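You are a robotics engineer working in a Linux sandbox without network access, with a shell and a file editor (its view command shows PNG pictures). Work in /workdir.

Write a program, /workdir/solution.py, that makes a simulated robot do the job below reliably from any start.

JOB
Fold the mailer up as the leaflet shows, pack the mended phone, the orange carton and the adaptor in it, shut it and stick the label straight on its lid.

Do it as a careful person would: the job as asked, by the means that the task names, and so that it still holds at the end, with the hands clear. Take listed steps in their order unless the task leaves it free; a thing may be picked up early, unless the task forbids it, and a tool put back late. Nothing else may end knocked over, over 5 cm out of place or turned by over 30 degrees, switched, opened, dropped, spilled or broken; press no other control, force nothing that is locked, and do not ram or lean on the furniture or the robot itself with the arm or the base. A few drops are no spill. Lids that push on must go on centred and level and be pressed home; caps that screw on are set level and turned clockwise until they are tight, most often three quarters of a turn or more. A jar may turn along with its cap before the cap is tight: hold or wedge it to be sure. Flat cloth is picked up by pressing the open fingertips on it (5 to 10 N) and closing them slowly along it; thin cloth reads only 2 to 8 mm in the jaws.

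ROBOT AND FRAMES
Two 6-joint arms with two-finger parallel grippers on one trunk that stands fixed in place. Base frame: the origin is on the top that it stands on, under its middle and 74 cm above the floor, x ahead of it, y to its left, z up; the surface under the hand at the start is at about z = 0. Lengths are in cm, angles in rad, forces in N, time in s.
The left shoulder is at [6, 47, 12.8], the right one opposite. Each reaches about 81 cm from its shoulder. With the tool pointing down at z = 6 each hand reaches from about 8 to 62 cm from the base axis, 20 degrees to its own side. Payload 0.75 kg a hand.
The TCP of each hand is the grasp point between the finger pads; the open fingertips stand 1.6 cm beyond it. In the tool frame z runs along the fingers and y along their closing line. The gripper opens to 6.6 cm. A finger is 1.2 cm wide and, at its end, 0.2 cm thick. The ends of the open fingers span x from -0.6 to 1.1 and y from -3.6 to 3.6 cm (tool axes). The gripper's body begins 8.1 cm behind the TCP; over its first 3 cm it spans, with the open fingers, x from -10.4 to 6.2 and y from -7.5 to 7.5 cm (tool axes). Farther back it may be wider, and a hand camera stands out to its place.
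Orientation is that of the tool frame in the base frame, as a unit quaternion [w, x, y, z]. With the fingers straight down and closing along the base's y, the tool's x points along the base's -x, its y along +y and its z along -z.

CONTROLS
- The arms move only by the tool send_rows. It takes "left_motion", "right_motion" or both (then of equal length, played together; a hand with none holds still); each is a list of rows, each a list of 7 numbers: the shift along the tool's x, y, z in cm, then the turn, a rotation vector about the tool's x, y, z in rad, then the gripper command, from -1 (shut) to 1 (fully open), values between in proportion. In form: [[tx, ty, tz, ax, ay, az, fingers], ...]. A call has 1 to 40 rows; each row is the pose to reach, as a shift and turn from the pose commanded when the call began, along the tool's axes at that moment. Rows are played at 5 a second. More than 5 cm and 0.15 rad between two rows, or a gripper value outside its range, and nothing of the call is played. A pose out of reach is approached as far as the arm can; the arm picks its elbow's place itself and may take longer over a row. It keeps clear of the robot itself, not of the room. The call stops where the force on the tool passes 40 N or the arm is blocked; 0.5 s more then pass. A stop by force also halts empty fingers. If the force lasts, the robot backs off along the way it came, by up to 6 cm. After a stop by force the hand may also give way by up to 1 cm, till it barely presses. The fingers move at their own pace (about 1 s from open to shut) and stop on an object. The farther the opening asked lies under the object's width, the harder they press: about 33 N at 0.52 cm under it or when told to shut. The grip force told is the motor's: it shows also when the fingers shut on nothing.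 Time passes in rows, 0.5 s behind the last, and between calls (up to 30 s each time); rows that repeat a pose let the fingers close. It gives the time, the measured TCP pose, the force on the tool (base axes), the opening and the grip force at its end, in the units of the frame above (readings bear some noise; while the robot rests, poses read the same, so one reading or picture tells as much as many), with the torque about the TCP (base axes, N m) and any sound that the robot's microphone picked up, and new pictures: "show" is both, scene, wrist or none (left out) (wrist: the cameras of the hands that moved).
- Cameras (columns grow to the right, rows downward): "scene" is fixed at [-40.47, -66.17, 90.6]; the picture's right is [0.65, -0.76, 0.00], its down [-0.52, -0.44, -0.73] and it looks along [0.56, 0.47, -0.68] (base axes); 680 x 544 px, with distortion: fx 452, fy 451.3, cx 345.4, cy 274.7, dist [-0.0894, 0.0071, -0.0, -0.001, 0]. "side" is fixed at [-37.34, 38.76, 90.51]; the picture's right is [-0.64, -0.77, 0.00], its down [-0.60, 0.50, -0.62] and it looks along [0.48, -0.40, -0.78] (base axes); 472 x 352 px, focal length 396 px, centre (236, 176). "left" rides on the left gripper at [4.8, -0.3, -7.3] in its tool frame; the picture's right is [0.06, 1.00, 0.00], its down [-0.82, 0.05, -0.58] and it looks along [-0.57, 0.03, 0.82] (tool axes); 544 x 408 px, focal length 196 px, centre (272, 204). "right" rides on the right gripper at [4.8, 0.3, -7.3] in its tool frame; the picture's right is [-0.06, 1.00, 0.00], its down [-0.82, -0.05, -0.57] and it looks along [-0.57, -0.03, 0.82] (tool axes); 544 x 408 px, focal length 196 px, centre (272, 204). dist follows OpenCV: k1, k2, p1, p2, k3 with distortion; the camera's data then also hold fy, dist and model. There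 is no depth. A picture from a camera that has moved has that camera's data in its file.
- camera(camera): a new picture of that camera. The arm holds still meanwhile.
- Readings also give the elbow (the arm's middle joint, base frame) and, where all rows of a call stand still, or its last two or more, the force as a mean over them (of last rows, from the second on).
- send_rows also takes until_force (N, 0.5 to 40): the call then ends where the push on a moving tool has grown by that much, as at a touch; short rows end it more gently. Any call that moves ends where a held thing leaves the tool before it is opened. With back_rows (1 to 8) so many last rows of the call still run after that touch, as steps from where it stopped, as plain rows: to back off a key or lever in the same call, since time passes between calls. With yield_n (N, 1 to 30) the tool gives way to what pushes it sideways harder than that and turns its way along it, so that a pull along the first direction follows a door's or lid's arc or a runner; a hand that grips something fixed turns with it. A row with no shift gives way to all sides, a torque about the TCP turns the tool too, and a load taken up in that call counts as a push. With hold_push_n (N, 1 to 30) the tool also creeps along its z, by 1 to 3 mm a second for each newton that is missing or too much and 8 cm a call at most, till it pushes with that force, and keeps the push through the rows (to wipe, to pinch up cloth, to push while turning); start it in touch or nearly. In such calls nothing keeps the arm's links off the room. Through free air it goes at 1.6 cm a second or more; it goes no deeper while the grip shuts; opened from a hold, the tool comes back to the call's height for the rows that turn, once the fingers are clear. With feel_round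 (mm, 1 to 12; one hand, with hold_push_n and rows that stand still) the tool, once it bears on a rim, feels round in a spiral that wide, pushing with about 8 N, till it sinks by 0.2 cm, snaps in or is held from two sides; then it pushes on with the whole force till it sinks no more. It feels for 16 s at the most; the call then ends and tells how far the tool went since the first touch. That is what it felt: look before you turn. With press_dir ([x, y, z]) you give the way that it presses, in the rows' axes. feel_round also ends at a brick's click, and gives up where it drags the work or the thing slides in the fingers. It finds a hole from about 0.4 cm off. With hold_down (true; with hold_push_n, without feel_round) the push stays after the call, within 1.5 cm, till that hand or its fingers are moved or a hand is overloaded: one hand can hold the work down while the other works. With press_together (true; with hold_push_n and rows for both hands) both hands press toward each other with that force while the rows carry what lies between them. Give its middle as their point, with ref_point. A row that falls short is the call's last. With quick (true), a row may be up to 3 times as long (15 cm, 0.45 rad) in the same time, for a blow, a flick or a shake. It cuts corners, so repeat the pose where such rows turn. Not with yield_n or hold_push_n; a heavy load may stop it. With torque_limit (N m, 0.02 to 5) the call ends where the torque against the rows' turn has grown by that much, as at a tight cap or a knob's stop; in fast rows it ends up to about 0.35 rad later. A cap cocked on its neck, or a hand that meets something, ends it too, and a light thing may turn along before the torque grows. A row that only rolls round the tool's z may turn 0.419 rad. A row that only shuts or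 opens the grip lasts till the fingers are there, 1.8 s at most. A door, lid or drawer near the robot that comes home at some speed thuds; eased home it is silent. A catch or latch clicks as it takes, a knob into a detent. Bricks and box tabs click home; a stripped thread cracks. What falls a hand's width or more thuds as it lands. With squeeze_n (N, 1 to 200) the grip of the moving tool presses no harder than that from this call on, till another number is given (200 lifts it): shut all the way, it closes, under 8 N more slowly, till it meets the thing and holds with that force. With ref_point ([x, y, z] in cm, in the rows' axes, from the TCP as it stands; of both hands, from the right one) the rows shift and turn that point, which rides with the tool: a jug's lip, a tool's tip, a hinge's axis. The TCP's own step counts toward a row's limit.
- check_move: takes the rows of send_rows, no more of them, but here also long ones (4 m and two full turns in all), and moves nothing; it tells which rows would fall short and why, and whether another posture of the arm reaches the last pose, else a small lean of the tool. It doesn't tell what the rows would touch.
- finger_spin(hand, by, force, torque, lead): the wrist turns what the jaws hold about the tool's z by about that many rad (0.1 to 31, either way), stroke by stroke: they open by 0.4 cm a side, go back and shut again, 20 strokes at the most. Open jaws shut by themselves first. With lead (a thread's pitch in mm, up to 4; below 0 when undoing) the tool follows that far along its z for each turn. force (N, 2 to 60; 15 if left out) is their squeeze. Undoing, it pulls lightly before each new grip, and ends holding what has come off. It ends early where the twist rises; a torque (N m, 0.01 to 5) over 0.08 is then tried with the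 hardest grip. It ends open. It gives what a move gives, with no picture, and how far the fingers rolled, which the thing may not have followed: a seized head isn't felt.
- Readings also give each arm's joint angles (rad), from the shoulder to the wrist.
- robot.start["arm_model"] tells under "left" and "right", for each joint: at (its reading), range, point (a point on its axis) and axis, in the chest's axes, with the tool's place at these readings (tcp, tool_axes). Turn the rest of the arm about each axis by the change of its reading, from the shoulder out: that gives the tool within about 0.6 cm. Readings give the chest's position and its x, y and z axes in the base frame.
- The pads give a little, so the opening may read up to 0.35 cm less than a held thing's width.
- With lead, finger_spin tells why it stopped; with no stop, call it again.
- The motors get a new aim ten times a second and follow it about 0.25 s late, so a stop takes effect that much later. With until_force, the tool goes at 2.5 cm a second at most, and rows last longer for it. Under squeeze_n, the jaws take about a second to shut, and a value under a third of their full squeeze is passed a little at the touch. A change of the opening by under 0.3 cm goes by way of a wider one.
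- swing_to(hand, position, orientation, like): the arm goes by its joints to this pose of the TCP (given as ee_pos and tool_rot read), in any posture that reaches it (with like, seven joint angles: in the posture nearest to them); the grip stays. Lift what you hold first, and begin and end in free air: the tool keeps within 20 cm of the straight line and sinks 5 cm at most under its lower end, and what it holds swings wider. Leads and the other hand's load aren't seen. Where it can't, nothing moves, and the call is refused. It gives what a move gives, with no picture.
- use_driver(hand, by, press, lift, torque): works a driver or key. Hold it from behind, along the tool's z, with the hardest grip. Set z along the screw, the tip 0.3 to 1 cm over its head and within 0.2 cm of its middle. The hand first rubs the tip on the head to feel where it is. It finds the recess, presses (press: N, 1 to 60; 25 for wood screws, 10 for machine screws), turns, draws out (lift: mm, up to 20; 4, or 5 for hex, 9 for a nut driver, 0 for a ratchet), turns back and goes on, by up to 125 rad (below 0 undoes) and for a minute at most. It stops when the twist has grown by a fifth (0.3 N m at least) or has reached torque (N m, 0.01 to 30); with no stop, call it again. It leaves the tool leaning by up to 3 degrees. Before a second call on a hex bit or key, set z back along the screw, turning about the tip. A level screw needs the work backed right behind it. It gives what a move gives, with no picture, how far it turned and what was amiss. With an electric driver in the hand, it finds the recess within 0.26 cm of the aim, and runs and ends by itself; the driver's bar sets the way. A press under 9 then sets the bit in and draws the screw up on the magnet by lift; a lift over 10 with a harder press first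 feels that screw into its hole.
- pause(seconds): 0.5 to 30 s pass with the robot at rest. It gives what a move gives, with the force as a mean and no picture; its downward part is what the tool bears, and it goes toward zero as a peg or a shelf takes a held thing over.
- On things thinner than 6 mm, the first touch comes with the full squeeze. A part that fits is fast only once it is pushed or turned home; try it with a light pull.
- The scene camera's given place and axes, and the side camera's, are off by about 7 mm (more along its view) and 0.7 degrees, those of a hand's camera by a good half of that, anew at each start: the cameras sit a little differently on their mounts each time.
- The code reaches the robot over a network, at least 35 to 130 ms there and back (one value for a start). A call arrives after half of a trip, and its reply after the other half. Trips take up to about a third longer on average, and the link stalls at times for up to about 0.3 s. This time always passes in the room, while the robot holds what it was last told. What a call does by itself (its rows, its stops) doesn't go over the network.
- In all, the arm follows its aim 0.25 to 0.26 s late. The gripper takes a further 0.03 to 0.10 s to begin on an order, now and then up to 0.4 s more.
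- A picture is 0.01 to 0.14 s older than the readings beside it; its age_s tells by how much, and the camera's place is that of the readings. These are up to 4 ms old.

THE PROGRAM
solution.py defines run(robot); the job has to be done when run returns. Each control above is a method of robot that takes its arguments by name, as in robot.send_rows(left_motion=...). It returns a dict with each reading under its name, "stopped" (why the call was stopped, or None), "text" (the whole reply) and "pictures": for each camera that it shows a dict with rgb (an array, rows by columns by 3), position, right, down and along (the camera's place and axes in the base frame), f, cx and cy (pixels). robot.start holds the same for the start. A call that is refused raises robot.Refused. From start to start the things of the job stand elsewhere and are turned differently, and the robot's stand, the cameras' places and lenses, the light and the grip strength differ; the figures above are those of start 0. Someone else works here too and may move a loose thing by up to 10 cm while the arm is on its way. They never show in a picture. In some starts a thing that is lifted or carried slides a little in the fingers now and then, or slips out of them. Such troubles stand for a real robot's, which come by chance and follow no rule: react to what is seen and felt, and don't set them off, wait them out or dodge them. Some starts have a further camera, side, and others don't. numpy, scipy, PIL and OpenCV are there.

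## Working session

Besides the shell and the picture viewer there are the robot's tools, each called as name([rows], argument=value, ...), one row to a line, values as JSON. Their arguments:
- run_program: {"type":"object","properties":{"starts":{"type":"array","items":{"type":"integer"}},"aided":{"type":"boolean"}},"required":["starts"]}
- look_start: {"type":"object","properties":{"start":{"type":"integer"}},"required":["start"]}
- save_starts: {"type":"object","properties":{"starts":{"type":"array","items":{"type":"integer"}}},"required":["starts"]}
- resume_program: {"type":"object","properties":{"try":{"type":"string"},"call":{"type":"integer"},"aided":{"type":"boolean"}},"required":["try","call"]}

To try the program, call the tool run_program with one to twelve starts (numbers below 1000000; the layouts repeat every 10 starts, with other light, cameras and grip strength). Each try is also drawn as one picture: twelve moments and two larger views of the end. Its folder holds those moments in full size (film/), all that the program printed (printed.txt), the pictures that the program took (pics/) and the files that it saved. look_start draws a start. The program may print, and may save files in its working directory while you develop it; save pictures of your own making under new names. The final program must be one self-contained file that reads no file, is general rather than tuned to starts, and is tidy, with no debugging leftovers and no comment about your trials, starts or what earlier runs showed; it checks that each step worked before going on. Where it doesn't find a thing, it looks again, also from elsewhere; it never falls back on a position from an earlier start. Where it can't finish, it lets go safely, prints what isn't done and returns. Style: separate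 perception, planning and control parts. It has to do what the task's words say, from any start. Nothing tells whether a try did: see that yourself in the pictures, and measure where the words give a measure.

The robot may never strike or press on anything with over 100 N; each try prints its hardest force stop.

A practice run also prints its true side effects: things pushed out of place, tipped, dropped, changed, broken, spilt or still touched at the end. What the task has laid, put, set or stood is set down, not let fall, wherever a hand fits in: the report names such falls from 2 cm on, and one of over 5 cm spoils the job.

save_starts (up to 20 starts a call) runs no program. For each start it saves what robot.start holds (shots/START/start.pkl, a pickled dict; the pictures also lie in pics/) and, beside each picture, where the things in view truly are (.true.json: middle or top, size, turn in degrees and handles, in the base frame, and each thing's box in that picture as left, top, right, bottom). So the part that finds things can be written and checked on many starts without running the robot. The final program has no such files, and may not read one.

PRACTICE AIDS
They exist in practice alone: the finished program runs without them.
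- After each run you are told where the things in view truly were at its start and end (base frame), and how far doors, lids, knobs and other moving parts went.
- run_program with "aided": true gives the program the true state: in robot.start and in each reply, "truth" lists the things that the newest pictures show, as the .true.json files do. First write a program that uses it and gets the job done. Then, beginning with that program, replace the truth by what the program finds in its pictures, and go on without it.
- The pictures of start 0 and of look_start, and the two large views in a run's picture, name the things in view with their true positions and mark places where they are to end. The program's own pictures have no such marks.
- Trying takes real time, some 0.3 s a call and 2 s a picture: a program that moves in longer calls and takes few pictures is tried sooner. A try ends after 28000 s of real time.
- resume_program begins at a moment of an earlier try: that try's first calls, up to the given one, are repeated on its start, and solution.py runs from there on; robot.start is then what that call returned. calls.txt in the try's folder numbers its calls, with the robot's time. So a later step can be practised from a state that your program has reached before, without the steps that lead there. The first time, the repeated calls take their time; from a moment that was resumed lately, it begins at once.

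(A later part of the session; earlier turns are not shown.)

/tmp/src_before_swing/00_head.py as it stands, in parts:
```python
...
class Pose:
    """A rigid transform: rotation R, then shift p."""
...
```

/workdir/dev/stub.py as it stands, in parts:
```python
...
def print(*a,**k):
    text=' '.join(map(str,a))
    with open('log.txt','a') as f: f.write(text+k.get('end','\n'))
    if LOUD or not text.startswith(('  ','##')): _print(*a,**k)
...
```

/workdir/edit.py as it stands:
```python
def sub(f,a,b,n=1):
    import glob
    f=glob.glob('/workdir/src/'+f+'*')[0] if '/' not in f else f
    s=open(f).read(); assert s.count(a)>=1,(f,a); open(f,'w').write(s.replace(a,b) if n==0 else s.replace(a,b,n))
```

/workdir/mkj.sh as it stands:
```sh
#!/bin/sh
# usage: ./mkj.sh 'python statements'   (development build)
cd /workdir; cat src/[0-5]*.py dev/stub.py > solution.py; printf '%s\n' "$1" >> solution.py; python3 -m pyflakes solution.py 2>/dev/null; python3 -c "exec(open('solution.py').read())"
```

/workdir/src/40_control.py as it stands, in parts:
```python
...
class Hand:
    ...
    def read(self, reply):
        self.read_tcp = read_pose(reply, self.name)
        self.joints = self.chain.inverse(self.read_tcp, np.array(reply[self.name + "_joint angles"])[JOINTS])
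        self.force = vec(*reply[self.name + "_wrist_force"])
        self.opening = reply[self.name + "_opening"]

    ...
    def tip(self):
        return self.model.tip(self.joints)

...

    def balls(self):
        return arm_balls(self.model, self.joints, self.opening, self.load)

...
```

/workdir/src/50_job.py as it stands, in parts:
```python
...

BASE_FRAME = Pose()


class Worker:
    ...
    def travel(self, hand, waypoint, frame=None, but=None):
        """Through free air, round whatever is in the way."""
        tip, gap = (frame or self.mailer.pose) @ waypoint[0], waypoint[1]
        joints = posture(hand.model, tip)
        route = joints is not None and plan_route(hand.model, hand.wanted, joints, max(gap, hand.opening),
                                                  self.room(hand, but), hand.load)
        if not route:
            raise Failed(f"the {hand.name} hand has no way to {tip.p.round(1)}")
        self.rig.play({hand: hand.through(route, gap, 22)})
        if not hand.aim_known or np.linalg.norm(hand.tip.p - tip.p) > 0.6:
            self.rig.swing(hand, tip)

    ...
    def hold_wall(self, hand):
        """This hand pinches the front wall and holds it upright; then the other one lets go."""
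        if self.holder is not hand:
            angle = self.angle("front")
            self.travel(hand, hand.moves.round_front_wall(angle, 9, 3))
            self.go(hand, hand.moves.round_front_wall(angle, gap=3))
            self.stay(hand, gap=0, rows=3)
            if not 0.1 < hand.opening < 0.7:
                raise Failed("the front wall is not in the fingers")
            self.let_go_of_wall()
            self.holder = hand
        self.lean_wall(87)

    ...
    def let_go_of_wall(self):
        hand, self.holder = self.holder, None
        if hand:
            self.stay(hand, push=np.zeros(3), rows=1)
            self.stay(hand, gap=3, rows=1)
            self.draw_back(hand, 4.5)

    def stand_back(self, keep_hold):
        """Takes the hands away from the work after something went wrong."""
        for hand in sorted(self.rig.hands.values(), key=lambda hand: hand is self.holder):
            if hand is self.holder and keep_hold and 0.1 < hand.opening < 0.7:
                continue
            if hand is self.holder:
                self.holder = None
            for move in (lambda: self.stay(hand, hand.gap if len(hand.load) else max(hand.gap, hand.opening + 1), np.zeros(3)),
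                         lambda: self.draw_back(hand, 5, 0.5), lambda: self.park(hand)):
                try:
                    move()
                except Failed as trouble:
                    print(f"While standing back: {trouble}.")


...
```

```bash
cd /workdir; for r in 118_start127 118_start146 118_start145; do echo == $r; grep -n -B4 -A7 -E "^[a-z].*left the tool" runs/$r/log.txt | cut -c1-170; done
```

```text
== 118_start127
6-   adaptor (array([17.7, 22.9,  1.1]), 13) ERR [-0.88 -0.08] 2 [2.25 0.7 ]
7-## 1 bring the mailer to its pl c38 50s
8-   phone (array([ 5.5, 20.5,  0.8]), 3) ERR [-0.04  0.18] -0 [0.89 1.  ]
9-   >> call 44 stopped in row 3 (left hand): the held thing left the tool; the commanded pose is now the measured one [[1.6, 2.1, 2.6], [-0.5, -1.5, 0.5]] -> [[-0.3, 0.5
10:bring the mailer to its place for the walls: a move ended early: stopped in row 3 (left hand): the held thing left the tool; the commanded pose is now the measured one
11-  c56 [ 16.4 -10.8] -2 t0   [s11] ERR [-0.41  0.09] 0.1 
12-   phone (array([ 5.4, 20.4,  0.8]), 2) ERR [-0.01  0.15] -1 [1.83 1.  ]
13-   phone (array([ 5.4, 20.4,  0.8]), 2) ERR [0.03 0.19] -1 [0.9 1. ]
14-   adaptor (array([17.6, 22.9,  1. ]), 11) ERR [-0.98 -0.1 ] 0 [0.89 0.98]
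15-  c88 [ 16.4 -10.8] -2 t0   [t7] ERR [-0.33  0.12] 0.1 
16-  c96 [24.3 -4.5] 1 t0   [t10] ERR [-0.31  0.06] 0.2 
17-  c102 [24.3 -4.5] 1 t0   [t10] ERR [-0.32  0.11] 0.1 
== 118_start146
7-## 1 bring the mailer to its pl c38 50s
8-   phone (array([ 3.1, 24.7,  0.8]), 176) ERR [0.44 0.1 ] -0 [0.77 1.  ]
9-   adaptor (array([17.4, 23.7,  1.1]), 171) ERR [-0.41  0.31] 5 [0.85 0.95]
10-   >> call 56 stopped in row 2 (left hand): the held thing left the tool; the commanded pose is now the measured one [[1.0, -0.5, -7.3], [-1.1, -0.9, 0.0]] -> [[-0.1, 
11:bring the mailer to its place for the walls: a move ended early: stopped in row 2 (left hand): the held thing left the tool; the commanded pose is now the measured one
12-  c68 [20.8 -0.5] 37 t0   [s21] ERR [0.25 0.12] -0.5 
13-   adaptor (array([17.3, 22.9,  1.1]), 7) ERR [-0.33  0.  ] 2 [2.22 0.68]
14-   adaptor (array([17.2, 22.9,  1.1]), 4) ERR [-0.41 -0.03] -1 [0.86 0.96]
15-  c89 [20.8 -0.5] 37 t0   [t13] ERR [0.32 0.09] -0.6 
16-  c97 [23.8 -3.9] 0 t0   [t13] ERR [0.37 0.14] -0.0 
17-  c103 [23.8 -3.9] 0 t0   [t13] ERR [0.37 0.16] -0.0 
18-  c111 [24.1 -3.8] 0 t0   [t13] ERR [0.37 0.11] -0.7 
== 118_start145
67-  c411 [28.1  2. ] -1 t0   [t9] ERR [-0.18  0.08] 0.7 innerL-5
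68-## 18 pack the phone c411 570s
69-   phone (array([ 6. , 23.3,  0.8]), 22) ERR [-0.34 -0.22] 1 [0.85 1.  ]
70-   >> call 422 stopped in row 8 (left hand): the held thing left the tool; the commanded pose is now the measured one [[1.5, -1.2, -8.1], [2.4, 2.0, -1.6]] -> [[1.4, -
71:pack the phone: a move ended early: stopped in row 8 (left hand): the held thing left the tool; the commanded pose is now the measured one.
72-  c434 [28.1  2. ] -1 t0   [s9] ERR [-0.16  0.08] 1.0 innerL-5
73-  c440 [28.1  2. ] -1 t0   [t9] ERR [-0.14  0.09] 1.0 innerL-5
74-   lies_in_box False [0.]
75-   phone (array([ 8.1, 19.8,  0.8]), 36) ERR [-0.51 -0.05] 2 [1.7  0.68]
76-   phone (array([ 8.2, 19.7,  0.8]), 35) ERR [-0.37 -0.11] 1 [0.88 1.  ]
77-  c455 [28.1  2. ] -1 t0   [t9] ERR [-0.1   0.06] 0.8 innerL-5
78-  c464 [28.1  2. ] -1 t0 wingR=89  [t10] ERR [-0.13  0.06] 0.8 innerL-5 wingR+7
```

```bash
cd /workdir; python3 - <<'EOF'
exec(open('/workdir/edit.py').read())
sub('50','''        if self.holder is not hand:
            angle = self.angle("front")''','''        if self.holder is hand and not hand.pinches_card():
            self.let_go_of_wall()
        if self.holder is not hand:
            angle = self.angle("front")''')
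sub('50','''            if not 0.1 < hand.opening < 0.7:
''','''            if not hand.pinches_card():
''')
sub('50','''keep_hold and 0.1 < hand.opening < 0.7:''','''keep_hold and hand.pinches_card():''')
sub('40','''    def balls(self):
        return arm_balls''','''    def pinches_card(self):
        return 0.1 < self.opening < 0.7

    def balls(self):
        return arm_balls''')
sub('50','''        if not hand.aim_known or np.linalg.norm(hand.tip.p - tip.p) > 0.6:''','''        if np.linalg.norm(hand.tip.p - tip.p) > 0.6:''')
EOF
grep -n "class Failed" -A3 src/00_head.py; grep -h "holder" runs/119*/log.txt | head -3; grep -rhoE "w 0\.[0-9]+" runs/12[0-3]*/log.txt | sort | uniq -c; sed -n 1,40p src/00_head.py
```

```text
19:class Failed(Exception):
20-    """A step could not be done."""
21-
22-
     holder [-6.25 -6.17  5.17] [-0.2  6.  14.6]
     holder [-6.25 -6.17  5.17] [ 0.6  7.5 15.4]
     holder [-6.25 -6.17  5.17] [ 0.7  6.5 14.7]
      1 w 0.25
      3 w 0.84
      1 w 0.92
"""Fold a roll-end mailer, pack three things in it, shut it and label it.

The file has six parts: geometry, models, perception, planning, control and the job.
Lengths are in cm, forces in N, panel angles in degrees, joint angles in rad.
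"""
import re
from contextlib import suppress
from functools import cached_property, partial
from itertools import product

import cv2
import numpy as np
from scipy.ndimage import map_coordinates
from scipy.optimize import least_squares
from scipy.spatial.distance import cdist
from scipy.spatial.transform import Rotation


class Failed(Exception):
    """A step could not be done."""


# =============================================================================
# Geometry
# =============================================================================

EX, EY, EZ = np.eye(3)


def vec(*values):
    return np.array(values, float)


def unit(v):
    v = np.asarray(v, float)
    return v / np.linalg.norm(v)


def expm(rotvec):
    """Rotation matrix of a rotation vector."""
```

```bash
cd /workdir; python3 - <<'EOF'
exec(open('/workdir/edit.py').read())
sub('50','''BASE_FRAME = Pose()
''','''BASE_FRAME = Pose()
TROUBLES = (Failed, ValueError, cv2.error)  # a fit can break down on a picture that shows nothing of use
''')
sub('50','''            except Failed as trouble:
                print(f"{title}: {trouble}.")''','''            except TROUBLES as trouble:
                print(f"{title}: {trouble}.")''')
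sub('50','''        except Failed as trouble:
            print(f"Given up''','''        except TROUBLES as trouble:
            print(f"Given up''')
EOF
./mkj.sh ""
```

```text
(no output)
```

run_program(starts=[211,212,214,215,218,220,224,226,227,229], aided=true)

```text
start 211: the program ran to its end; ended at 805 s after 575 calls; force stops 0; side effects: none; picture: runs/127_start211/film.png
truly, at the start (base frame, cm): mailer middle [22.3, -12.7, 0.2], turned -68.0 degrees; mended phone middle [5.1, 24.5, 0.8], turned -90.0 degrees; mailer inside top [22.7, -12.5, 0.3], turned -68.0 degrees; orange carton middle [21.1, 25.7, 0.8], turned -109.0 degrees; adaptor middle [26.9, 18.1, 1.1], turned -100.0 degrees; label middle [26.1, -48.7, 7.5], turned -98.0 degrees; mailer left lid wing middle [35.7, 5.6, 0.2], turned to 0.0 degrees (shut 90.0, open 0.0); mailer right back ear middle [35.9, -20.9, 0.2], turned to 0.0 degrees (shut 90.0, open 0.0); mailer right lid wing middle [44.6, -16.4, 0.2], turned to 0.0 degrees (shut 90.0, open 0.0); mailer left back ear middle [26.4, 2.8, 0.2], turned to 0.0 degrees (shut 90.0, open 0.0); mailer back wall middle [31.3, -9.0, 0.2], turned to -0.0 degrees (shut 90.0, open 0.0); mailer right outer wall middle [27.5, -25.5, 0.2], turned to 0.0 degrees (shut 90.0, open 0.0); mailer right wall top middle [29.0, -29.1, 0.2], turned to 0.0 degrees (shut 90.0, open 0.0); mailer lid middle [40.1, -5.4, 0.2], turned to -0.0 degrees (shut 90.0, open 0.0); mailer right inner wall middle [30.4, -32.7, 0.2], turned to 0.0 degrees (shut 90.0, open 0.0); mailer tuck flap middle [48.6, -2.0, 0.2], turned to -0.0 degrees (shut 90.0, open 0.0)
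truly, at the end (base frame, cm): mailer middle [27.7, 2.7, 0.2], turned -90.0 degrees; label middle [27.6, 2.7, 7.2], turned -90.0 degrees; mailer left wall top middle [27.7, 12.7, 7.3], turned to 82.3 degrees (shut 90.0, open 0.0); mailer left outer wall middle [27.7, 13.0, 3.7], turned to 89.7 degrees (shut 90.0, open 0.0); mailer left lid wing middle [27.8, 11.7, 4.4], turned to 94.1 degrees (shut 90.0, open 0.0); mailer left inner wall middle [27.7, 12.3, 3.8], turned to 97.1 degrees (shut 90.0, open 0.0); mailer right wall top middle [27.6, -7.3, 7.3], turned to 81.5 degrees (shut 90.0, open 0.0); label feeder middle [29.9, -49.2, 3.8], turned -98.0 degrees; mailer right outer wall middle [27.6, -7.7, 3.7], turned to 89.7 degrees (shut 90.0, open 0.0); mailer right front ear middle [23.9, -7.3, 3.9], turned to 89.5 degrees (shut 90.0, open 0.0); mailer right inner wall middle [27.7, -6.9, 3.9], turned to 97.8 degrees (shut 90.0, open 0.0); mailer lid middle [27.7, 2.7, 7.0], turned to 91.1 degrees (shut 90.0, open 0.0); mailer tuck flap middle [21.8, 2.7, 3.6], turned to 88.4 degrees (shut 90.0, open 0.0); mailer front wall middle [21.1, 2.7, 3.7], turned to 83.8 degrees (shut 90.0, open 0.0); mailer back wall middle [33.7, 2.7, 3.7], turned to 91.1 degrees (shut 90.0, open 0.0); leaflet middle [51.7, -51.3, 13.3], turned -86.0 degrees
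truly, parts that move: mailer left lid wing turns from 90 (shut) to 0 (open) degrees: 0 at the start, 0 to 172 on the way, 94.1 at the end; mailer right back ear turns from 90 (shut) to 0 (open) degrees: 0 at the start, -101.6 to 166.3 on the way, 89.6 at the end; mailer right lid wing turns from 90 (shut) to 0 (open) degrees: 0 at the start, 0 to 172 on the way, 93.6 at the end; mailer left back ear turns from 90 (shut) to 0 (open) degrees: 0 at the start, -7.3 to 165.9 on the way, 89.6 at the end; mailer back wall turns from 90 (shut) to 0 (open) degrees: -0 at the start, -0 to 138.5 on the way, 91.1 at the end; mailer right outer wall turns from 90 (shut) to 0 (open) degrees: 0 at the start, 0 to 90.6 on the way, 89.7 at the end; mailer right wall top turns from 90 (shut) to 0 (open) degrees: 0 at the start, -1.4 to 90.2 on the way, 81.5 at the end; mailer lid turns from 90 (shut) to 0 (open) degrees: -0 at the start, -13.9 to 91.2 on the way, 91.1 at the end
END call 569
mended phone [3.5 0.6 1.1] 0 0 [0.3, 1.9]; orange carton [-2.   3.7  1.1] 0 0 [0.3, 1.9]; adaptor [-1.4 -5.4  1.4] 1 0 [0.3, 2.4]; label [ 0.  -0.   7.2] 90 2 [7.0, 7.4];

start 212: the program ran to its end; ended at 794 s after 571 calls; force stops 0; side effects: none; picture: runs/127_start212/film.png
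truly, at the start (base frame, cm): mailer middle [19.9, -4.8, 0.2], turned -102.0 degrees; mended phone middle [6.2, 21.9, 0.8], turned -108.0 degrees; mailer inside top [20.3, -4.9, 0.3], turned -102.0 degrees; orange carton middle [6.2, 33.3, 0.8], turned -110.0 degrees; adaptor middle [27.7, 23.9, 1.1], turned -108.0 degrees; label middle [24.0, -46.6, 7.5], turned -78.0 degrees; mailer left inner wall middle [24.6, 16.3, 0.2], turned to 0.0 degrees (shut 90.0, open 0.0); mailer back wall middle [29.4, -6.9, 0.2], turned to -0.0 degrees (shut 90.0, open 0.0); mailer left wall top middle [23.7, 12.5, 0.2], turned to 0.0 degrees (shut 90.0, open 0.0); mailer left back ear middle [32.0, 5.6, 0.2], turned to 0.0 degrees (shut 90.0, open 0.0); mailer left outer wall middle [22.9, 8.7, 0.2], turned to 0.0 degrees (shut 90.0, open 0.0); mailer right back ear middle [26.6, -19.3, 0.2], turned to 0.0 degrees (shut 90.0, open 0.0); mailer lid middle [38.7, -8.9, 0.2], turned to -0.0 degrees (shut 90.0, open 0.0); mailer right outer wall middle [17.0, -18.4, 0.2], turned to 0.0 degrees (shut 90.0, open 0.0); mailer right lid wing middle [36.2, -20.5, 0.2], turned to 0.0 degrees (shut 90.0, open 0.0); mailer left lid wing middle [41.3, 2.6, 0.2], turned to 0.0 degrees (shut 90.0, open 0.0)
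truly, at the end (base frame, cm): label middle [28.2, 2.3, 7.2], turned -90.0 degrees; mailer left wall top middle [28.1, 12.2, 7.3], turned to 81.6 degrees (shut 90.0, open 0.0); label feeder middle [27.7, -45.8, 3.8], turned -78.0 degrees; mailer left outer wall middle [28.1, 12.6, 3.7], turned to 89.7 degrees (shut 90.0, open 0.0); mailer left front ear middle [24.3, 12.2, 3.9], turned to 89.6 degrees (shut 90.0, open 0.0); mailer left lid wing middle [28.2, 11.2, 4.4], turned to 94.7 degrees (shut 90.0, open 0.0); mailer left inner wall middle [28.1, 11.9, 3.9], turned to 97.7 degrees (shut 90.0, open 0.0); mailer right wall top middle [28.2, -7.8, 7.3], turned to 79.8 degrees (shut 90.0, open 0.0); mailer right outer wall middle [28.2, -8.1, 3.7], turned to 89.7 degrees (shut 90.0, open 0.0); mailer right front ear middle [24.5, -7.8, 3.9], turned to 89.5 degrees (shut 90.0, open 0.0); mailer right inner wall middle [28.2, -7.4, 3.9], turned to 99.5 degrees (shut 90.0, open 0.0); mailer lid middle [28.2, 2.2, 7.0], turned to 91.1 degrees (shut 90.0, open 0.0); leaflet middle [49.4, -51.1, 13.3], turned -83.0 degrees; mailer tuck flap middle [22.3, 2.2, 3.6], turned to 88.4 degrees (shut 90.0, open 0.0); mailer front wall middle [21.6, 2.2, 3.7], turned to 83.7 degrees (shut 90.0, open 0.0); mailer back wall middle [34.2, 2.3, 3.7], turned to 91.1 degrees (shut 90.0, open 0.0)
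truly, parts that move: mailer left inner wall turns from 90 (shut) to 0 (open) degrees: 0 at the start, -0.1 to 110.1 on the way, 97.7 at the end; mailer back wall turns from 90 (shut) to 0 (open) degrees: -0 at the start, -0 to 138.5 on the way, 91.1 at the end; mailer left wall top turns from 90 (shut) to 0 (open) degrees: 0 at the start, -0.1 to 91.4 on the way, 81.6 at the end; mailer left back ear turns from 90 (shut) to 0 (open) degrees: 0 at the start, -7.1 to 166.7 on the way, 89.8 at the end; mailer left outer wall turns from 90 (shut) to 0 (open) degrees: 0 at the start, 0 to 90.4 on the way, 89.7 at the end; mailer right back ear turns from 90 (shut) to 0 (open) degrees: 0 at the start, -101.6 to 168.6 on the way, 89.6 at the end; mailer lid turns from 90 (shut) to 0 (open) degrees: -0 at the start, -12.5 to 91.2 on the way, 91.1 at the end; mailer right outer wall turns from 90 (shut) to 0 (open) degrees: 0 at the start, -2.3 to 90.6 on the way, 89.7 at the end
END call 565
mended phone [4.  1.  1.1] 0 0 [0.3, 1.9]; orange carton [-1.6  3.7  1.1] -1 0 [0.3, 1.9]; adaptor [-1.3 -5.2  1.4] -1 0 [0.3, 2.4]; label [ 0.5 -0.1  7.2] 89 2 [7.0, 7.4];

start 214: the program ran to its end; ended at 823 s after 580 calls; force stops 0; side effects: none; picture: runs/127_start214/film.png
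truly, at the start (base frame, cm): mailer middle [17.5, -6.2, 0.2], turned -90.0 degrees; mended phone middle [5.6, 23.2, 0.8], turned -80.0 degrees; mailer inside top [17.9, -6.2, 0.3], turned -90.0 degrees; orange carton middle [15.2, 32.7, 0.8], turned -48.0 degrees; adaptor middle [33.2, 15.6, 1.1], turned -78.0 degrees; label middle [29.4, -33.5, 7.5], turned -90.0 degrees; mailer lid middle [36.8, -6.2, 0.2], turned to -0.0 degrees (shut 90.0, open 0.0); mailer back wall middle [27.3, -6.2, 0.2], turned to -0.0 degrees (shut 90.0, open 0.0); mailer right lid wing middle [36.8, -18.0, 0.2], turned to 0.0 degrees (shut 90.0, open 0.0); mailer tuck flap middle [46.0, -6.2, 0.2], turned to -0.0 degrees (shut 90.0, open 0.0); mailer right back ear middle [27.1, -18.9, 0.2], turned to 0.0 degrees (shut 90.0, open 0.0); mailer left lid wing middle [36.8, 5.7, 0.2], turned to 0.0 degrees (shut 90.0, open 0.0); mailer left back ear middle [27.1, 6.6, 0.2], turned to 0.0 degrees (shut 90.0, open 0.0); mailer left inner wall middle [17.6, 15.5, 0.2], turned to 0.0 degrees (shut 90.0, open 0.0); mailer right outer wall middle [17.5, -20.1, 0.2], turned to 0.0 degrees (shut 90.0, open 0.0); mailer left wall top middle [17.6, 11.6, 0.2], turned to 0.0 degrees (shut 90.0, open 0.0)
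truly, at the end (base frame, cm): mailer middle [27.3, 2.5, 0.2], turned -90.0 degrees; label middle [27.5, 2.5, 7.2], turned -90.0 degrees; label feeder middle [33.2, -33.5, 3.8], turned -89.0 degrees; mailer left wall top middle [27.3, 12.6, 7.3], turned to 82.0 degrees (shut 90.0, open 0.0); mailer left outer wall middle [27.3, 12.9, 3.7], turned to 89.7 degrees (shut 90.0, open 0.0); mailer left lid wing middle [27.4, 11.5, 4.4], turned to 95.1 degrees (shut 90.0, open 0.0); mailer left inner wall middle [27.3, 12.2, 3.9], turned to 97.4 degrees (shut 90.0, open 0.0); mailer right wall top middle [27.4, -7.5, 7.3], turned to 81.9 degrees (shut 90.0, open 0.0); mailer right outer wall middle [27.4, -7.8, 3.7], turned to 89.7 degrees (shut 90.0, open 0.0); mailer right front ear middle [23.6, -7.5, 3.9], turned to 89.5 degrees (shut 90.0, open 0.0); mailer right inner wall middle [27.4, -7.1, 3.9], turned to 97.4 degrees (shut 90.0, open 0.0); mailer lid middle [27.4, 2.5, 7.0], turned to 91.1 degrees (shut 90.0, open 0.0); leaflet middle [51.1, -49.6, 13.3], turned -92.0 degrees; mailer tuck flap middle [21.4, 2.5, 3.6], turned to 88.4 degrees (shut 90.0, open 0.0); mailer front wall middle [20.8, 2.5, 3.7], turned to 83.8 degrees (shut 90.0, open 0.0); mailer back wall middle [33.4, 2.6, 3.7], turned to 91.1 degrees (shut 90.0, open 0.0)
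truly, parts that move: mailer lid turns from 90 (shut) to 0 (open) degrees: -0 at the start, -16.6 to 91.2 on the way, 91.1 at the end; mailer back wall turns from 90 (shut) to 0 (open) degrees: -0 at the start, -0 to 138.2 on the way, 91.1 at the end; mailer right lid wing turns from 90 (shut) to 0 (open) degrees: 0 at the start, 0 to 172 on the way, 91.9 at the end; mailer tuck flap turns from 90 (shut) to 0 (open) degrees: -0 at the start, -0 to 108.5 on the way, 88.4 at the end; mailer right back ear turns from 90 (shut) to 0 (open) degrees: 0 at the start, -102.2 to 168.5 on the way, 89.6 at the end; mailer left lid wing turns from 90 (shut) to 0 (open) degrees: 0 at the start, 0 to 172 on the way, 95.1 at the end; mailer left back ear turns from 90 (shut) to 0 (open) degrees: 0 at the start, -6.5 to 165.6 on the way, 89.6 at the end; mailer left inner wall turns from 90 (shut) to 0 (open) degrees: 0 at the start, -0.7 to 110.1 on the way, 97.4 at the end
END call 574
mended phone [3.3 0.9 1.1] 0 0 [0.3, 1.9]; orange carton [-2.2  3.9  1.1] 0 0 [0.3, 1.9]; adaptor [-1.9 -5.3  1.4] 0 0 [0.3, 2.4]; label [-0.1 -0.2  7.2] 90 2 [7.0, 7.4];

start 215: the program ran to its end; ended at 796 s after 561 calls; force stops 0; side effects: none; picture: runs/127_start215/film.png
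truly, at the start (base frame, cm): mailer middle [16.9, -6.4, 0.2], turned -104.0 degrees; mended phone middle [6.3, 23.5, 0.8], turned -69.0 degrees; mailer inside top [17.2, -6.5, 0.3], turned -104.0 degrees; orange carton middle [23.7, 32.3, 0.8], turned -108.0 degrees; adaptor middle [29.1, 22.3, 1.1], turned -113.0 degrees; label middle [26.9, -36.3, 7.5], turned -99.0 degrees; mailer lid middle [35.5, -11.1, 0.2], turned to -0.0 degrees (shut 90.0, open 0.0); mailer left lid wing middle [38.4, 0.5, 0.2], turned to 0.0 degrees (shut 90.0, open 0.0); mailer back wall middle [26.3, -8.8, 0.2], turned to -0.0 degrees (shut 90.0, open 0.0); mailer left back ear middle [29.2, 3.6, 0.2], turned to 0.0 degrees (shut 90.0, open 0.0); mailer tuck flap middle [44.4, -13.3, 0.2], turned to -0.0 degrees (shut 90.0, open 0.0); mailer right lid wing middle [32.7, -22.6, 0.2], turned to 0.0 degrees (shut 90.0, open 0.0); mailer left outer wall middle [20.2, 7.0, 0.2], turned to 0.0 degrees (shut 90.0, open 0.0); mailer right back ear middle [23.1, -21.1, 0.2], turned to 0.0 degrees (shut 90.0, open 0.0); mailer left wall top middle [21.1, 10.8, 0.2], turned to 0.0 degrees (shut 90.0, open 0.0); mailer left inner wall middle [22.0, 14.5, 0.2], turned to 0.0 degrees (shut 90.0, open 0.0)
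truly, at the end (base frame, cm): mailer middle [27.9, 2.2, 0.2], turned -90.0 degrees; label middle [28.2, 2.4, 7.2], turned -91.0 degrees; label feeder middle [30.7, -36.9, 3.8], turned -99.0 degrees; mailer left wall top middle [27.9, 12.2, 7.3], turned to 81.5 degrees (shut 90.0, open 0.0); mailer left outer wall middle [27.9, 12.6, 3.7], turned to 89.7 degrees (shut 90.0, open 0.0); mailer left inner wall middle [27.9, 11.9, 3.9], turned to 97.8 degrees (shut 90.0, open 0.0); mailer left lid wing middle [28.1, 11.2, 4.4], turned to 95.5 degrees (shut 90.0, open 0.0); mailer right wall top middle [27.8, -7.8, 7.3], turned to 80.4 degrees (shut 90.0, open 0.0); mailer right outer wall middle [27.8, -8.1, 3.7], turned to 89.7 degrees (shut 90.0, open 0.0); mailer right front ear middle [24.1, -7.8, 3.9], turned to 89.7 degrees (shut 90.0, open 0.0); mailer right inner wall middle [27.8, -7.4, 3.9], turned to 98.9 degrees (shut 90.0, open 0.0); mailer lid middle [28.0, 2.2, 7.0], turned to 91.9 degrees (shut 90.0, open 0.0); leaflet middle [50.6, -46.7, 13.3], turned -93.0 degrees; mailer tuck flap middle [22.0, 2.2, 3.6], turned to 87.5 degrees (shut 90.0, open 0.0); mailer front wall middle [21.3, 2.2, 3.7], turned to 83.7 degrees (shut 90.0, open 0.0); mailer back wall middle [34.0, 2.2, 3.7], turned to 90.3 degrees (shut 90.0, open 0.0)
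truly, parts that move: mailer lid turns from 90 (shut) to 0 (open) degrees: -0 at the start, -13.9 to 92 on the way, 91.9 at the end; mailer left lid wing turns from 90 (shut) to 0 (open) degrees: 0 at the start, 0 to 172 on the way, 95.5 at the end; mailer back wall turns from 90 (shut) to 0 (open) degrees: -0 at the start, -0 to 137.8 on the way, 90.3 at the end; mailer left back ear turns from 90 (shut) to 0 (open) degrees: 0 at the start, -5.9 to 166.6 on the way, 89.7 at the end; mailer tuck flap turns from 90 (shut) to 0 (open) degrees: -0 at the start, -0 to 107.3 on the way, 87.5 at the end; mailer right lid wing turns from 90 (shut) to 0 (open) degrees: 0 at the start, 0 to 167 on the way, 90.3 at the end; mailer left outer wall turns from 90 (shut) to 0 (open) degrees: 0 at the start, 0 to 90.5 on the way, 89.7 at the end; mailer right back ear turns from 90 (shut) to 0 (open) degrees: 0 at the start, -100.9 to 167.9 on the way, 89.7 at the end
END call 555
mended phone [3.7 1.  1.1] -1 0 [0.3, 1.9]; orange carton [-1.9  3.7  1.1] -1 0 [0.3, 1.9]; adaptor [-1.7 -5.1  1.4] -3 0 [0.3, 2.4]; label [ 0.4 -0.   7.2] 88 2 [7.0, 7.4];

start 218: the program ran to its end; ended at 811 s after 591 calls; force stops 0; side effects: none; picture: runs/127_start218/film.png
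truly, at the start (base frame, cm): mailer middle [17.7, -13.5, 0.2], turned -56.0 degrees; mended phone middle [4.7, 22.7, 0.8], turned -65.0 degrees; mailer inside top [18.0, -13.2, 0.3], turned -56.0 degrees; orange carton middle [19.8, 30.6, 0.8], turned -80.0 degrees; adaptor middle [25.9, 20.4, 1.1], turned -87.0 degrees; label middle [23.8, -50.4, 7.5], turned -77.0 degrees; mailer tuck flap middle [41.2, 2.5, 0.2], turned to -0.0 degrees (shut 90.0, open 0.0); mailer right back ear middle [32.8, -18.7, 0.2], turned to 0.0 degrees (shut 90.0, open 0.0); mailer left lid wing middle [27.0, 7.2, 0.2], turned to 0.0 degrees (shut 90.0, open 0.0); mailer lid middle [33.6, -2.7, 0.2], turned to -0.0 degrees (shut 90.0, open 0.0); mailer right inner wall middle [29.8, -31.4, 0.2], turned to 0.0 degrees (shut 90.0, open 0.0); mailer right wall top middle [27.7, -28.2, 0.2], turned to 0.0 degrees (shut 90.0, open 0.0); mailer right lid wing middle [40.3, -12.5, 0.2], turned to 0.0 degrees (shut 90.0, open 0.0); mailer right outer wall middle [25.5, -25.0, 0.2], turned to 0.0 degrees (shut 90.0, open 0.0); mailer left back ear middle [18.4, 2.5, 0.2], turned to 0.0 degrees (shut 90.0, open 0.0); mailer back wall middle [25.7, -8.0, 0.2], turned to -0.0 degrees (shut 90.0, open 0.0)
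truly, at the end (base frame, cm): mailer middle [28.1, 2.4, 0.2], turned -89.0 degrees; label middle [28.4, 2.4, 7.2], turned -90.0 degrees; mailer left wall top middle [28.0, 12.4, 7.3], turned to 82.5 degrees (shut 90.0, open 0.0); mailer left outer wall middle [28.0, 12.7, 3.7], turned to 89.7 degrees (shut 90.0, open 0.0); mailer left front ear middle [24.2, 12.3, 3.8], turned to 89.5 degrees (shut 90.0, open 0.0); mailer left lid wing middle [28.1, 11.3, 4.4], turned to 94.9 degrees (shut 90.0, open 0.0); mailer left inner wall middle [28.0, 12.0, 3.8], turned to 96.8 degrees (shut 90.0, open 0.0); mailer right wall top middle [28.2, -7.7, 7.3], turned to 81.1 degrees (shut 90.0, open 0.0); label feeder middle [27.5, -49.5, 3.8], turned -77.0 degrees; mailer right outer wall middle [28.2, -8.0, 3.7], turned to 89.7 degrees (shut 90.0, open 0.0); mailer right front ear middle [24.4, -7.7, 3.8], turned to 89.5 degrees (shut 90.0, open 0.0); mailer right inner wall middle [28.2, -7.3, 3.9], turned to 98.3 degrees (shut 90.0, open 0.0); mailer lid middle [28.1, 2.4, 7.0], turned to 91.1 degrees (shut 90.0, open 0.0); leaflet middle [49.7, -48.6, 13.3], turned -86.0 degrees; mailer tuck flap middle [22.2, 2.3, 3.6], turned to 88.4 degrees (shut 90.0, open 0.0); mailer front wall middle [21.6, 2.3, 3.7], turned to 84.1 degrees (shut 90.0, open 0.0)
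truly, parts that move: mailer tuck flap turns from 90 (shut) to 0 (open) degrees: -0 at the start, -0 to 107 on the way, 88.4 at the end; mailer right back ear turns from 90 (shut) to 0 (open) degrees: 0 at the start, -101.3 to 168.7 on the way, 89.6 at the end; mailer left lid wing turns from 90 (shut) to 0 (open) degrees: 0 at the start, 0 to 172 on the way, 94.9 at the end; mailer lid turns from 90 (shut) to 0 (open) degrees: -0 at the start, -12.5 to 91.2 on the way, 91.1 at the end; mailer right inner wall turns from 90 (shut) to 0 (open) degrees: 0 at the start, -0.2 to 110 on the way, 98.3 at the end; mailer right wall top turns from 90 (shut) to 0 (open) degrees: 0 at the start, 0 to 88.2 on the way, 81.1 at the end; mailer right lid wing turns from 90 (shut) to 0 (open) degrees: 0 at the start, 0 to 171.5 on the way, 90.3 at the end; mailer right outer wall turns from 90 (shut) to 0 (open) degrees: 0 at the start, 0 to 90.6 on the way, 89.7 at the end
pack the phone: a move ended early: stopped in row 9 (left hand): the held thing left the tool; the commanded pose is now the measured one.
END call 585
mended phone [3.9 1.  1.1] -1 0 [0.3, 1.9]; orange carton [-1.6  3.7  1.1] -1 0 [0.3, 1.9]; adaptor [-1.3 -5.3  1.4] -1 0 [0.3, 2.4]; label [ 0.6 -0.1  7.2] 89 2 [7.0, 7.4];

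start 220: the program ran to its end; ended at 781 s after 559 calls; force stops 0; side effects: none; picture: runs/127_start220/film.png
truly, at the start (base frame, cm): mailer middle [14.5, -9.0, 0.2], turned -95.0 degrees; mended phone middle [5.2, 25.9, 0.8], turned -93.0 degrees; mailer inside top [14.9, -9.0, 0.3], turned -95.0 degrees; orange carton middle [20.1, 32.6, 0.8], turned -87.0 degrees; adaptor middle [17.3, 22.6, 1.1], turned -102.0 degrees; label middle [29.2, -42.6, 7.5], turned -127.0 degrees; mailer back wall middle [24.2, -9.8, 0.2], turned to -0.0 degrees (shut 90.0, open 0.0); mailer lid middle [33.7, -10.6, 0.2], turned to -0.0 degrees (shut 90.0, open 0.0); mailer right back ear middle [23.0, -22.5, 0.2], turned to 0.0 degrees (shut 90.0, open 0.0); mailer right lid wing middle [32.7, -22.4, 0.2], turned to 0.0 degrees (shut 90.0, open 0.0); mailer left back ear middle [25.1, 3.0, 0.2], turned to 0.0 degrees (shut 90.0, open 0.0); mailer left lid wing middle [34.7, 1.3, 0.2], turned to 0.0 degrees (shut 90.0, open 0.0); mailer tuck flap middle [42.8, -11.3, 0.2], turned to -0.0 degrees (shut 90.0, open 0.0); mailer right outer wall middle [13.3, -22.8, 0.2], turned to 0.0 degrees (shut 90.0, open 0.0); mailer left outer wall middle [15.6, 4.9, 0.2], turned to 0.0 degrees (shut 90.0, open 0.0); mailer left inner wall middle [16.3, 12.6, 0.2], turned to 0.0 degrees (shut 90.0, open 0.0)
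truly, at the end (base frame, cm): mailer middle [28.0, 2.6, 0.2], turned -89.0 degrees; label middle [28.1, 2.6, 7.2], turned -89.0 degrees; mailer left wall top middle [27.8, 12.6, 7.3], turned to 81.8 degrees (shut 90.0, open 0.0); label feeder middle [32.2, -44.9, 3.8], turned -127.0 degrees; mailer left outer wall middle [27.8, 13.0, 3.7], turned to 89.7 degrees (shut 90.0, open 0.0); mailer left lid wing middle [27.9, 11.6, 4.4], turned to 95.0 degrees (shut 90.0, open 0.0); mailer left inner wall middle [27.8, 12.2, 3.9], turned to 97.6 degrees (shut 90.0, open 0.0); mailer right wall top middle [28.3, -7.4, 7.3], turned to 81.3 degrees (shut 90.0, open 0.0); mailer right outer wall middle [28.3, -7.7, 3.7], turned to 89.7 degrees (shut 90.0, open 0.0); mailer right front ear middle [24.5, -7.5, 3.9], turned to 89.6 degrees (shut 90.0, open 0.0); mailer right inner wall middle [28.2, -7.0, 3.9], turned to 98.1 degrees (shut 90.0, open 0.0); mailer lid middle [28.0, 2.6, 7.0], turned to 91.1 degrees (shut 90.0, open 0.0); mailer tuck flap middle [22.1, 2.5, 3.6], turned to 88.4 degrees (shut 90.0, open 0.0); mailer front wall middle [21.5, 2.5, 3.7], turned to 83.7 degrees (shut 90.0, open 0.0); mailer back wall middle [34.1, 2.7, 3.7], turned to 91.1 degrees (shut 90.0, open 0.0); leaflet middle [52.4, -51.0, 13.3], turned -90.0 degrees
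truly, parts that move: mailer back wall turns from 90 (shut) to 0 (open) degrees: -0 at the start, -0 to 137.7 on the way, 91.1 at the end; mailer lid turns from 90 (shut) to 0 (open) degrees: -0 at the start, -12 to 91.2 on the way, 91.1 at the end; mailer right back ear turns from 90 (shut) to 0 (open) degrees: 0 at the start, -102 to 165.3 on the way, 89.7 at the end; mailer right lid wing turns from 90 (shut) to 0 (open) degrees: 0 at the start, 0 to 172 on the way, 89.8 at the end; mailer left back ear turns from 90 (shut) to 0 (open) degrees: 0 at the start, -5.6 to 165.8 on the way, 89.7 at the end; mailer left lid wing turns from 90 (shut) to 0 (open) degrees: 0 at the start, 0 to 172 on the way, 95 at the end; mailer tuck flap turns from 90 (shut) to 0 (open) degrees: -0 at the start, -0 to 108.2 on the way, 88.4 at the end; mailer right outer wall turns from 90 (shut) to 0 (open) degrees: 0 at the start, -3.2 to 90.6 on the way, 89.7 at the end
END call 553
mended phone [3.9 1.1 1.1] 1 0 [0.3, 1.9]; orange carton [-1.8  3.8  1.1] 0 0 [0.3, 1.9]; adaptor [-1.3 -4.8  1.4] 0 0 [0.3, 2.4]; label [0.4 0.2 7.2] -90 2 [7.0, 7.4];

start 224: the program ran to its end; ended at 832 s after 581 calls; force stops 0; side effects: none; picture: runs/127_start224/film.png
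truly, at the start (base frame, cm): mailer middle [17.5, -6.2, 0.2], turned -90.0 degrees; mended phone middle [5.6, 23.2, 0.8], turned -80.0 degrees; mailer inside top [17.9, -6.2, 0.3], turned -90.0 degrees; orange carton middle [15.2, 32.7, 0.8], turned -48.0 degrees; adaptor middle [33.2, 15.6, 1.1], turned -78.0 degrees; label middle [29.4, -33.5, 7.5], turned -90.0 degrees; mailer lid middle [36.8, -6.2, 0.2], turned to -0.0 degrees (shut 90.0, open 0.0); mailer back wall middle [27.3, -6.2, 0.2], turned to -0.0 degrees (shut 90.0, open 0.0); mailer tuck flap middle [46.0, -6.2, 0.2], turned to -0.0 degrees (shut 90.0, open 0.0); mailer right lid wing middle [36.8, -18.0, 0.2], turned to 0.0 degrees (shut 90.0, open 0.0); mailer left lid wing middle [36.8, 5.7, 0.2], turned to 0.0 degrees (shut 90.0, open 0.0); mailer right back ear middle [27.1, -18.9, 0.2], turned to 0.0 degrees (shut 90.0, open 0.0); mailer left back ear middle [27.1, 6.6, 0.2], turned to 0.0 degrees (shut 90.0, open 0.0); mailer left inner wall middle [17.6, 15.5, 0.2], turned to 0.0 degrees (shut 90.0, open 0.0); mailer left wall top middle [17.6, 11.6, 0.2], turned to 0.0 degrees (shut 90.0, open 0.0); mailer right outer wall middle [17.5, -20.1, 0.2], turned to 0.0 degrees (shut 90.0, open 0.0)
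truly, at the end (base frame, cm): mailer middle [27.7, 2.2, 0.2], turned -90.0 degrees; label middle [28.1, 2.4, 7.2], turned -90.0 degrees; label feeder middle [33.2, -33.4, 3.8], turned -90.0 degrees; mailer left wall top middle [27.7, 12.3, 7.3], turned to 83.6 degrees (shut 90.0, open 0.0); mailer left outer wall middle [27.7, 12.6, 3.7], turned to 89.6 degrees (shut 90.0, open 0.0); mailer left front ear middle [23.9, 12.3, 3.8], turned to 89.5 degrees (shut 90.0, open 0.0); mailer left lid wing middle [27.8, 11.2, 4.4], turned to 95.4 degrees (shut 90.0, open 0.0); mailer left inner wall middle [27.7, 11.9, 3.8], turned to 95.7 degrees (shut 90.0, open 0.0); mailer right wall top middle [27.7, -7.8, 7.3], turned to 85.6 degrees (shut 90.0, open 0.0); mailer right outer wall middle [27.7, -8.1, 3.7], turned to 89.6 degrees (shut 90.0, open 0.0); mailer right front ear middle [23.9, -7.8, 3.8], turned to 89.5 degrees (shut 90.0, open 0.0); mailer right inner wall middle [27.7, -7.4, 3.8], turned to 93.8 degrees (shut 90.0, open 0.0); mailer lid middle [27.7, 2.2, 7.0], turned to 91.1 degrees (shut 90.0, open 0.0); leaflet middle [51.1, -49.6, 13.3], turned -92.0 degrees; mailer tuck flap middle [21.8, 2.2, 3.6], turned to 88.4 degrees (shut 90.0, open 0.0); mailer front wall middle [21.2, 2.2, 3.7], turned to 84.0 degrees (shut 90.0, open 0.0)
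truly, parts that move: mailer lid turns from 90 (shut) to 0 (open) degrees: -0 at the start, -14.9 to 91.2 on the way, 91.1 at the end; mailer back wall turns from 90 (shut) to 0 (open) degrees: -0 at the start, -0 to 137.6 on the way, 91.1 at the end; mailer tuck flap turns from 90 (shut) to 0 (open) degrees: -0 at the start, -0 to 108.7 on the way, 88.4 at the end; mailer right lid wing turns from 90 (shut) to 0 (open) degrees: 0 at the start, 0 to 172 on the way, 90.9 at the end; mailer left lid wing turns from 90 (shut) to 0 (open) degrees: 0 at the start, 0 to 172 on the way, 95.4 at the end; mailer right back ear turns from 90 (shut) to 0 (open) degrees: 0 at the start, -101.3 to 167.7 on the way, 89.7 at the end; mailer left back ear turns from 90 (shut) to 0 (open) degrees: 0 at the start, -5.5 to 165.3 on the way, 89.5 at the end; mailer left inner wall turns from 90 (shut) to 0 (open) degrees: 0 at the start, -0.1 to 110.4 on the way, 95.7 at the end
END call 575
mended phone [3.4 0.9 1.1] 0 0 [0.3, 1.9]; orange carton [-2.2  3.6  1.1] 0 0 [0.3, 1.9]; adaptor [-1.8 -5.4  1.4] 0 0 [0.3, 2.4]; label [ 0.2 -0.1  7.2] 90 2 [7.0, 7.4];

start 226: the program ran to its end; ended at 935 s after 625 calls; force stops 0; side effects: none; picture: runs/127_start226/film.png
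truly, at the start (base frame, cm): mailer middle [20.8, -0.5, 0.2], turned -53.0 degrees; mended phone middle [2.7, 24.6, 0.8], turned -94.0 degrees; mailer inside top [21.1, -0.3, 0.3], turned -53.0 degrees; orange carton middle [20.5, 35.6, 0.8], turned -48.0 degrees; adaptor middle [17.8, 23.4, 1.1], turned -104.0 degrees; label middle [27.7, -48.2, 7.5], turned -124.0 degrees; mailer right back ear middle [36.1, -5.0, 0.2], turned to 0.0 degrees (shut 90.0, open 0.0); mailer right outer wall middle [29.1, -11.7, 0.2], turned to 0.0 degrees (shut 90.0, open 0.0); mailer right wall top middle [31.4, -14.8, 0.2], turned to 0.0 degrees (shut 90.0, open 0.0); mailer right inner wall middle [33.7, -17.9, 0.2], turned to 0.0 degrees (shut 90.0, open 0.0); mailer right lid wing middle [43.3, 1.5, 0.2], turned to 0.0 degrees (shut 90.0, open 0.0); mailer back wall middle [28.6, 5.3, 0.2], turned to -0.0 degrees (shut 90.0, open 0.0); mailer right front ear middle [20.7, -16.5, 0.2], turned to -0.0 degrees (shut 90.0, open 0.0); mailer lid middle [36.2, 11.0, 0.2], turned to -0.0 degrees (shut 90.0, open 0.0); mailer left lid wing middle [29.2, 20.5, 0.2], turned to 0.0 degrees (shut 90.0, open 0.0); mailer front wall middle [13.0, -6.3, 0.2], turned to 0.0 degrees (shut 90.0, open 0.0)
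truly, at the end (base frame, cm): mailer middle [27.4, 2.3, 0.2], turned -89.0 degrees; label middle [27.6, 2.4, 7.2], turned -90.0 degrees; mailer left wall top middle [27.3, 12.3, 7.3], turned to 81.9 degrees (shut 90.0, open 0.0); mailer left outer wall middle [27.3, 12.6, 3.7], turned to 89.7 degrees (shut 90.0, open 0.0); mailer left inner wall middle [27.3, 11.9, 3.9], turned to 97.5 degrees (shut 90.0, open 0.0); mailer left lid wing middle [27.4, 11.2, 4.4], turned to 95.8 degrees (shut 90.0, open 0.0); mailer right wall top middle [27.5, -7.7, 7.3], turned to 81.3 degrees (shut 90.0, open 0.0); label feeder middle [30.9, -50.3, 3.8], turned -124.0 degrees; mailer right outer wall middle [27.5, -8.1, 3.7], turned to 89.7 degrees (shut 90.0, open 0.0); mailer right front ear middle [23.7, -7.8, 3.8], turned to 89.5 degrees (shut 90.0, open 0.0); mailer right inner wall middle [27.5, -7.4, 3.9], turned to 98.0 degrees (shut 90.0, open 0.0); mailer lid middle [27.4, 2.3, 7.0], turned to 91.1 degrees (shut 90.0, open 0.0); leaflet middle [51.3, -46.6, 13.3], turned -87.0 degrees; mailer tuck flap middle [21.5, 2.2, 3.6], turned to 88.4 degrees (shut 90.0, open 0.0); mailer front wall middle [20.9, 2.2, 3.7], turned to 84.2 degrees (shut 90.0, open 0.0); mailer back wall middle [33.5, 2.3, 3.7], turned to 91.1 degrees (shut 90.0, open 0.0)
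truly, parts that move: mailer right back ear turns from 90 (shut) to 0 (open) degrees: 0 at the start, -101.4 to 166.7 on the way, 89.6 at the end; mailer right outer wall turns from 90 (shut) to 0 (open) degrees: 0 at the start, 0 to 90.6 on the way, 89.7 at the end; mailer right wall top turns from 90 (shut) to 0 (open) degrees: 0 at the start, -0.3 to 87.7 on the way, 81.3 at the end; mailer right inner wall turns from 90 (shut) to 0 (open) degrees: 0 at the start, -0.4 to 110.3 on the way, 98 at the end; mailer right lid wing turns from 90 (shut) to 0 (open) degrees: 0 at the start, 0 to 172 on the way, 89.9 at the end; mailer back wall turns from 90 (shut) to 0 (open) degrees: -0 at the start, -0 to 137.8 on the way, 91.1 at the end; mailer right front ear turns from 90 (shut) to 0 (open) degrees: -0 at the start, -6.8 to 170.2 on the way, 89.5 at the end; mailer lid turns from 90 (shut) to 0 (open) degrees: -0 at the start, -13.8 to 91.2 on the way, 91.1 at the end
lift the front edge: not yet as it should be.
END call 619
mended phone [3.2 0.8 1.1] 0 0 [0.3, 1.9]; orange carton [-2.4  3.7  1.1] 1 0 [0.3, 1.9]; adaptor [-1.9 -5.5  1.4] 0 0 [0.3, 2.4]; label [-0.2 -0.1  7.2] 90 2 [7.0, 7.4];

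start 227: the program ran to its end; ended at 806 s after 571 calls; force stops 0; side effects: none; picture: runs/127_start227/film.png
truly, at the start (base frame, cm): mailer middle [16.4, -10.8, 0.2], turned -92.0 degrees; mended phone middle [5.5, 20.3, 0.8], turned -87.0 degrees; mailer inside top [16.8, -10.8, 0.3], turned -92.0 degrees; orange carton middle [19.4, 35.7, 0.8], turned -118.0 degrees; adaptor middle [18.6, 23.0, 1.1], turned -79.0 degrees; label middle [24.1, -40.2, 9.0], turned -82.0 degrees; mailer back wall middle [26.1, -11.1, 0.2], turned to 0.0 degrees (shut 90.0, open 0.0); mailer lid middle [35.6, -11.3, 0.2], turned to 0.0 degrees (shut 90.0, open 0.0); mailer left back ear middle [26.3, 1.7, 0.2], turned to 0.0 degrees (shut 90.0, open 0.0); mailer left lid wing middle [36.0, 0.5, 0.2], turned to 0.0 degrees (shut 90.0, open 0.0); mailer right back ear middle [25.6, -23.8, 0.2], turned to 0.0 degrees (shut 90.0, open 0.0); mailer left outer wall middle [16.7, 3.1, 0.2], turned to 0.0 degrees (shut 90.0, open 0.0); mailer right lid wing middle [35.3, -23.2, 0.2], turned to 0.0 degrees (shut 90.0, open 0.0); mailer tuck flap middle [44.8, -11.6, 0.2], turned to 0.0 degrees (shut 90.0, open 0.0); mailer left inner wall middle [17.0, 10.8, 0.2], turned to 0.0 degrees (shut 90.0, open 0.0); mailer left wall top middle [16.9, 7.0, 0.2], turned to 0.0 degrees (shut 90.0, open 0.0)
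truly, at the end (base frame, cm): mailer middle [28.0, 2.5, 0.2], turned -91.0 degrees; label middle [28.2, 2.5, 7.2], turned -91.0 degrees; label feeder middle [27.4, -39.9, 3.8], turned -82.0 degrees; mailer left wall top middle [28.2, 12.5, 7.3], turned to 81.9 degrees (shut 90.0, open 0.0); mailer left outer wall middle [28.2, 12.9, 3.7], turned to 89.7 degrees (shut 90.0, open 0.0); mailer left front ear middle [24.4, 12.6, 3.9], turned to 89.6 degrees (shut 90.0, open 0.0); mailer left lid wing middle [28.3, 11.5, 4.4], turned to 95.2 degrees (shut 90.0, open 0.0); mailer left inner wall middle [28.2, 12.1, 3.9], turned to 97.5 degrees (shut 90.0, open 0.0); mailer right wall top middle [27.9, -7.5, 7.3], turned to 81.2 degrees (shut 90.0, open 0.0); mailer right outer wall middle [27.9, -7.8, 3.7], turned to 89.7 degrees (shut 90.0, open 0.0); mailer right front ear middle [24.1, -7.5, 3.9], turned to 89.5 degrees (shut 90.0, open 0.0); mailer right inner wall middle [27.9, -7.1, 3.9], turned to 98.2 degrees (shut 90.0, open 0.0); leaflet middle [50.2, -46.8, 13.3], turned -89.0 degrees; mailer lid middle [28.1, 2.5, 7.0], turned to 91.1 degrees (shut 90.0, open 0.0); mailer tuck flap middle [22.1, 2.6, 3.6], turned to 88.4 degrees (shut 90.0, open 0.0); mailer front wall middle [21.5, 2.6, 3.7], turned to 83.8 degrees (shut 90.0, open 0.0)
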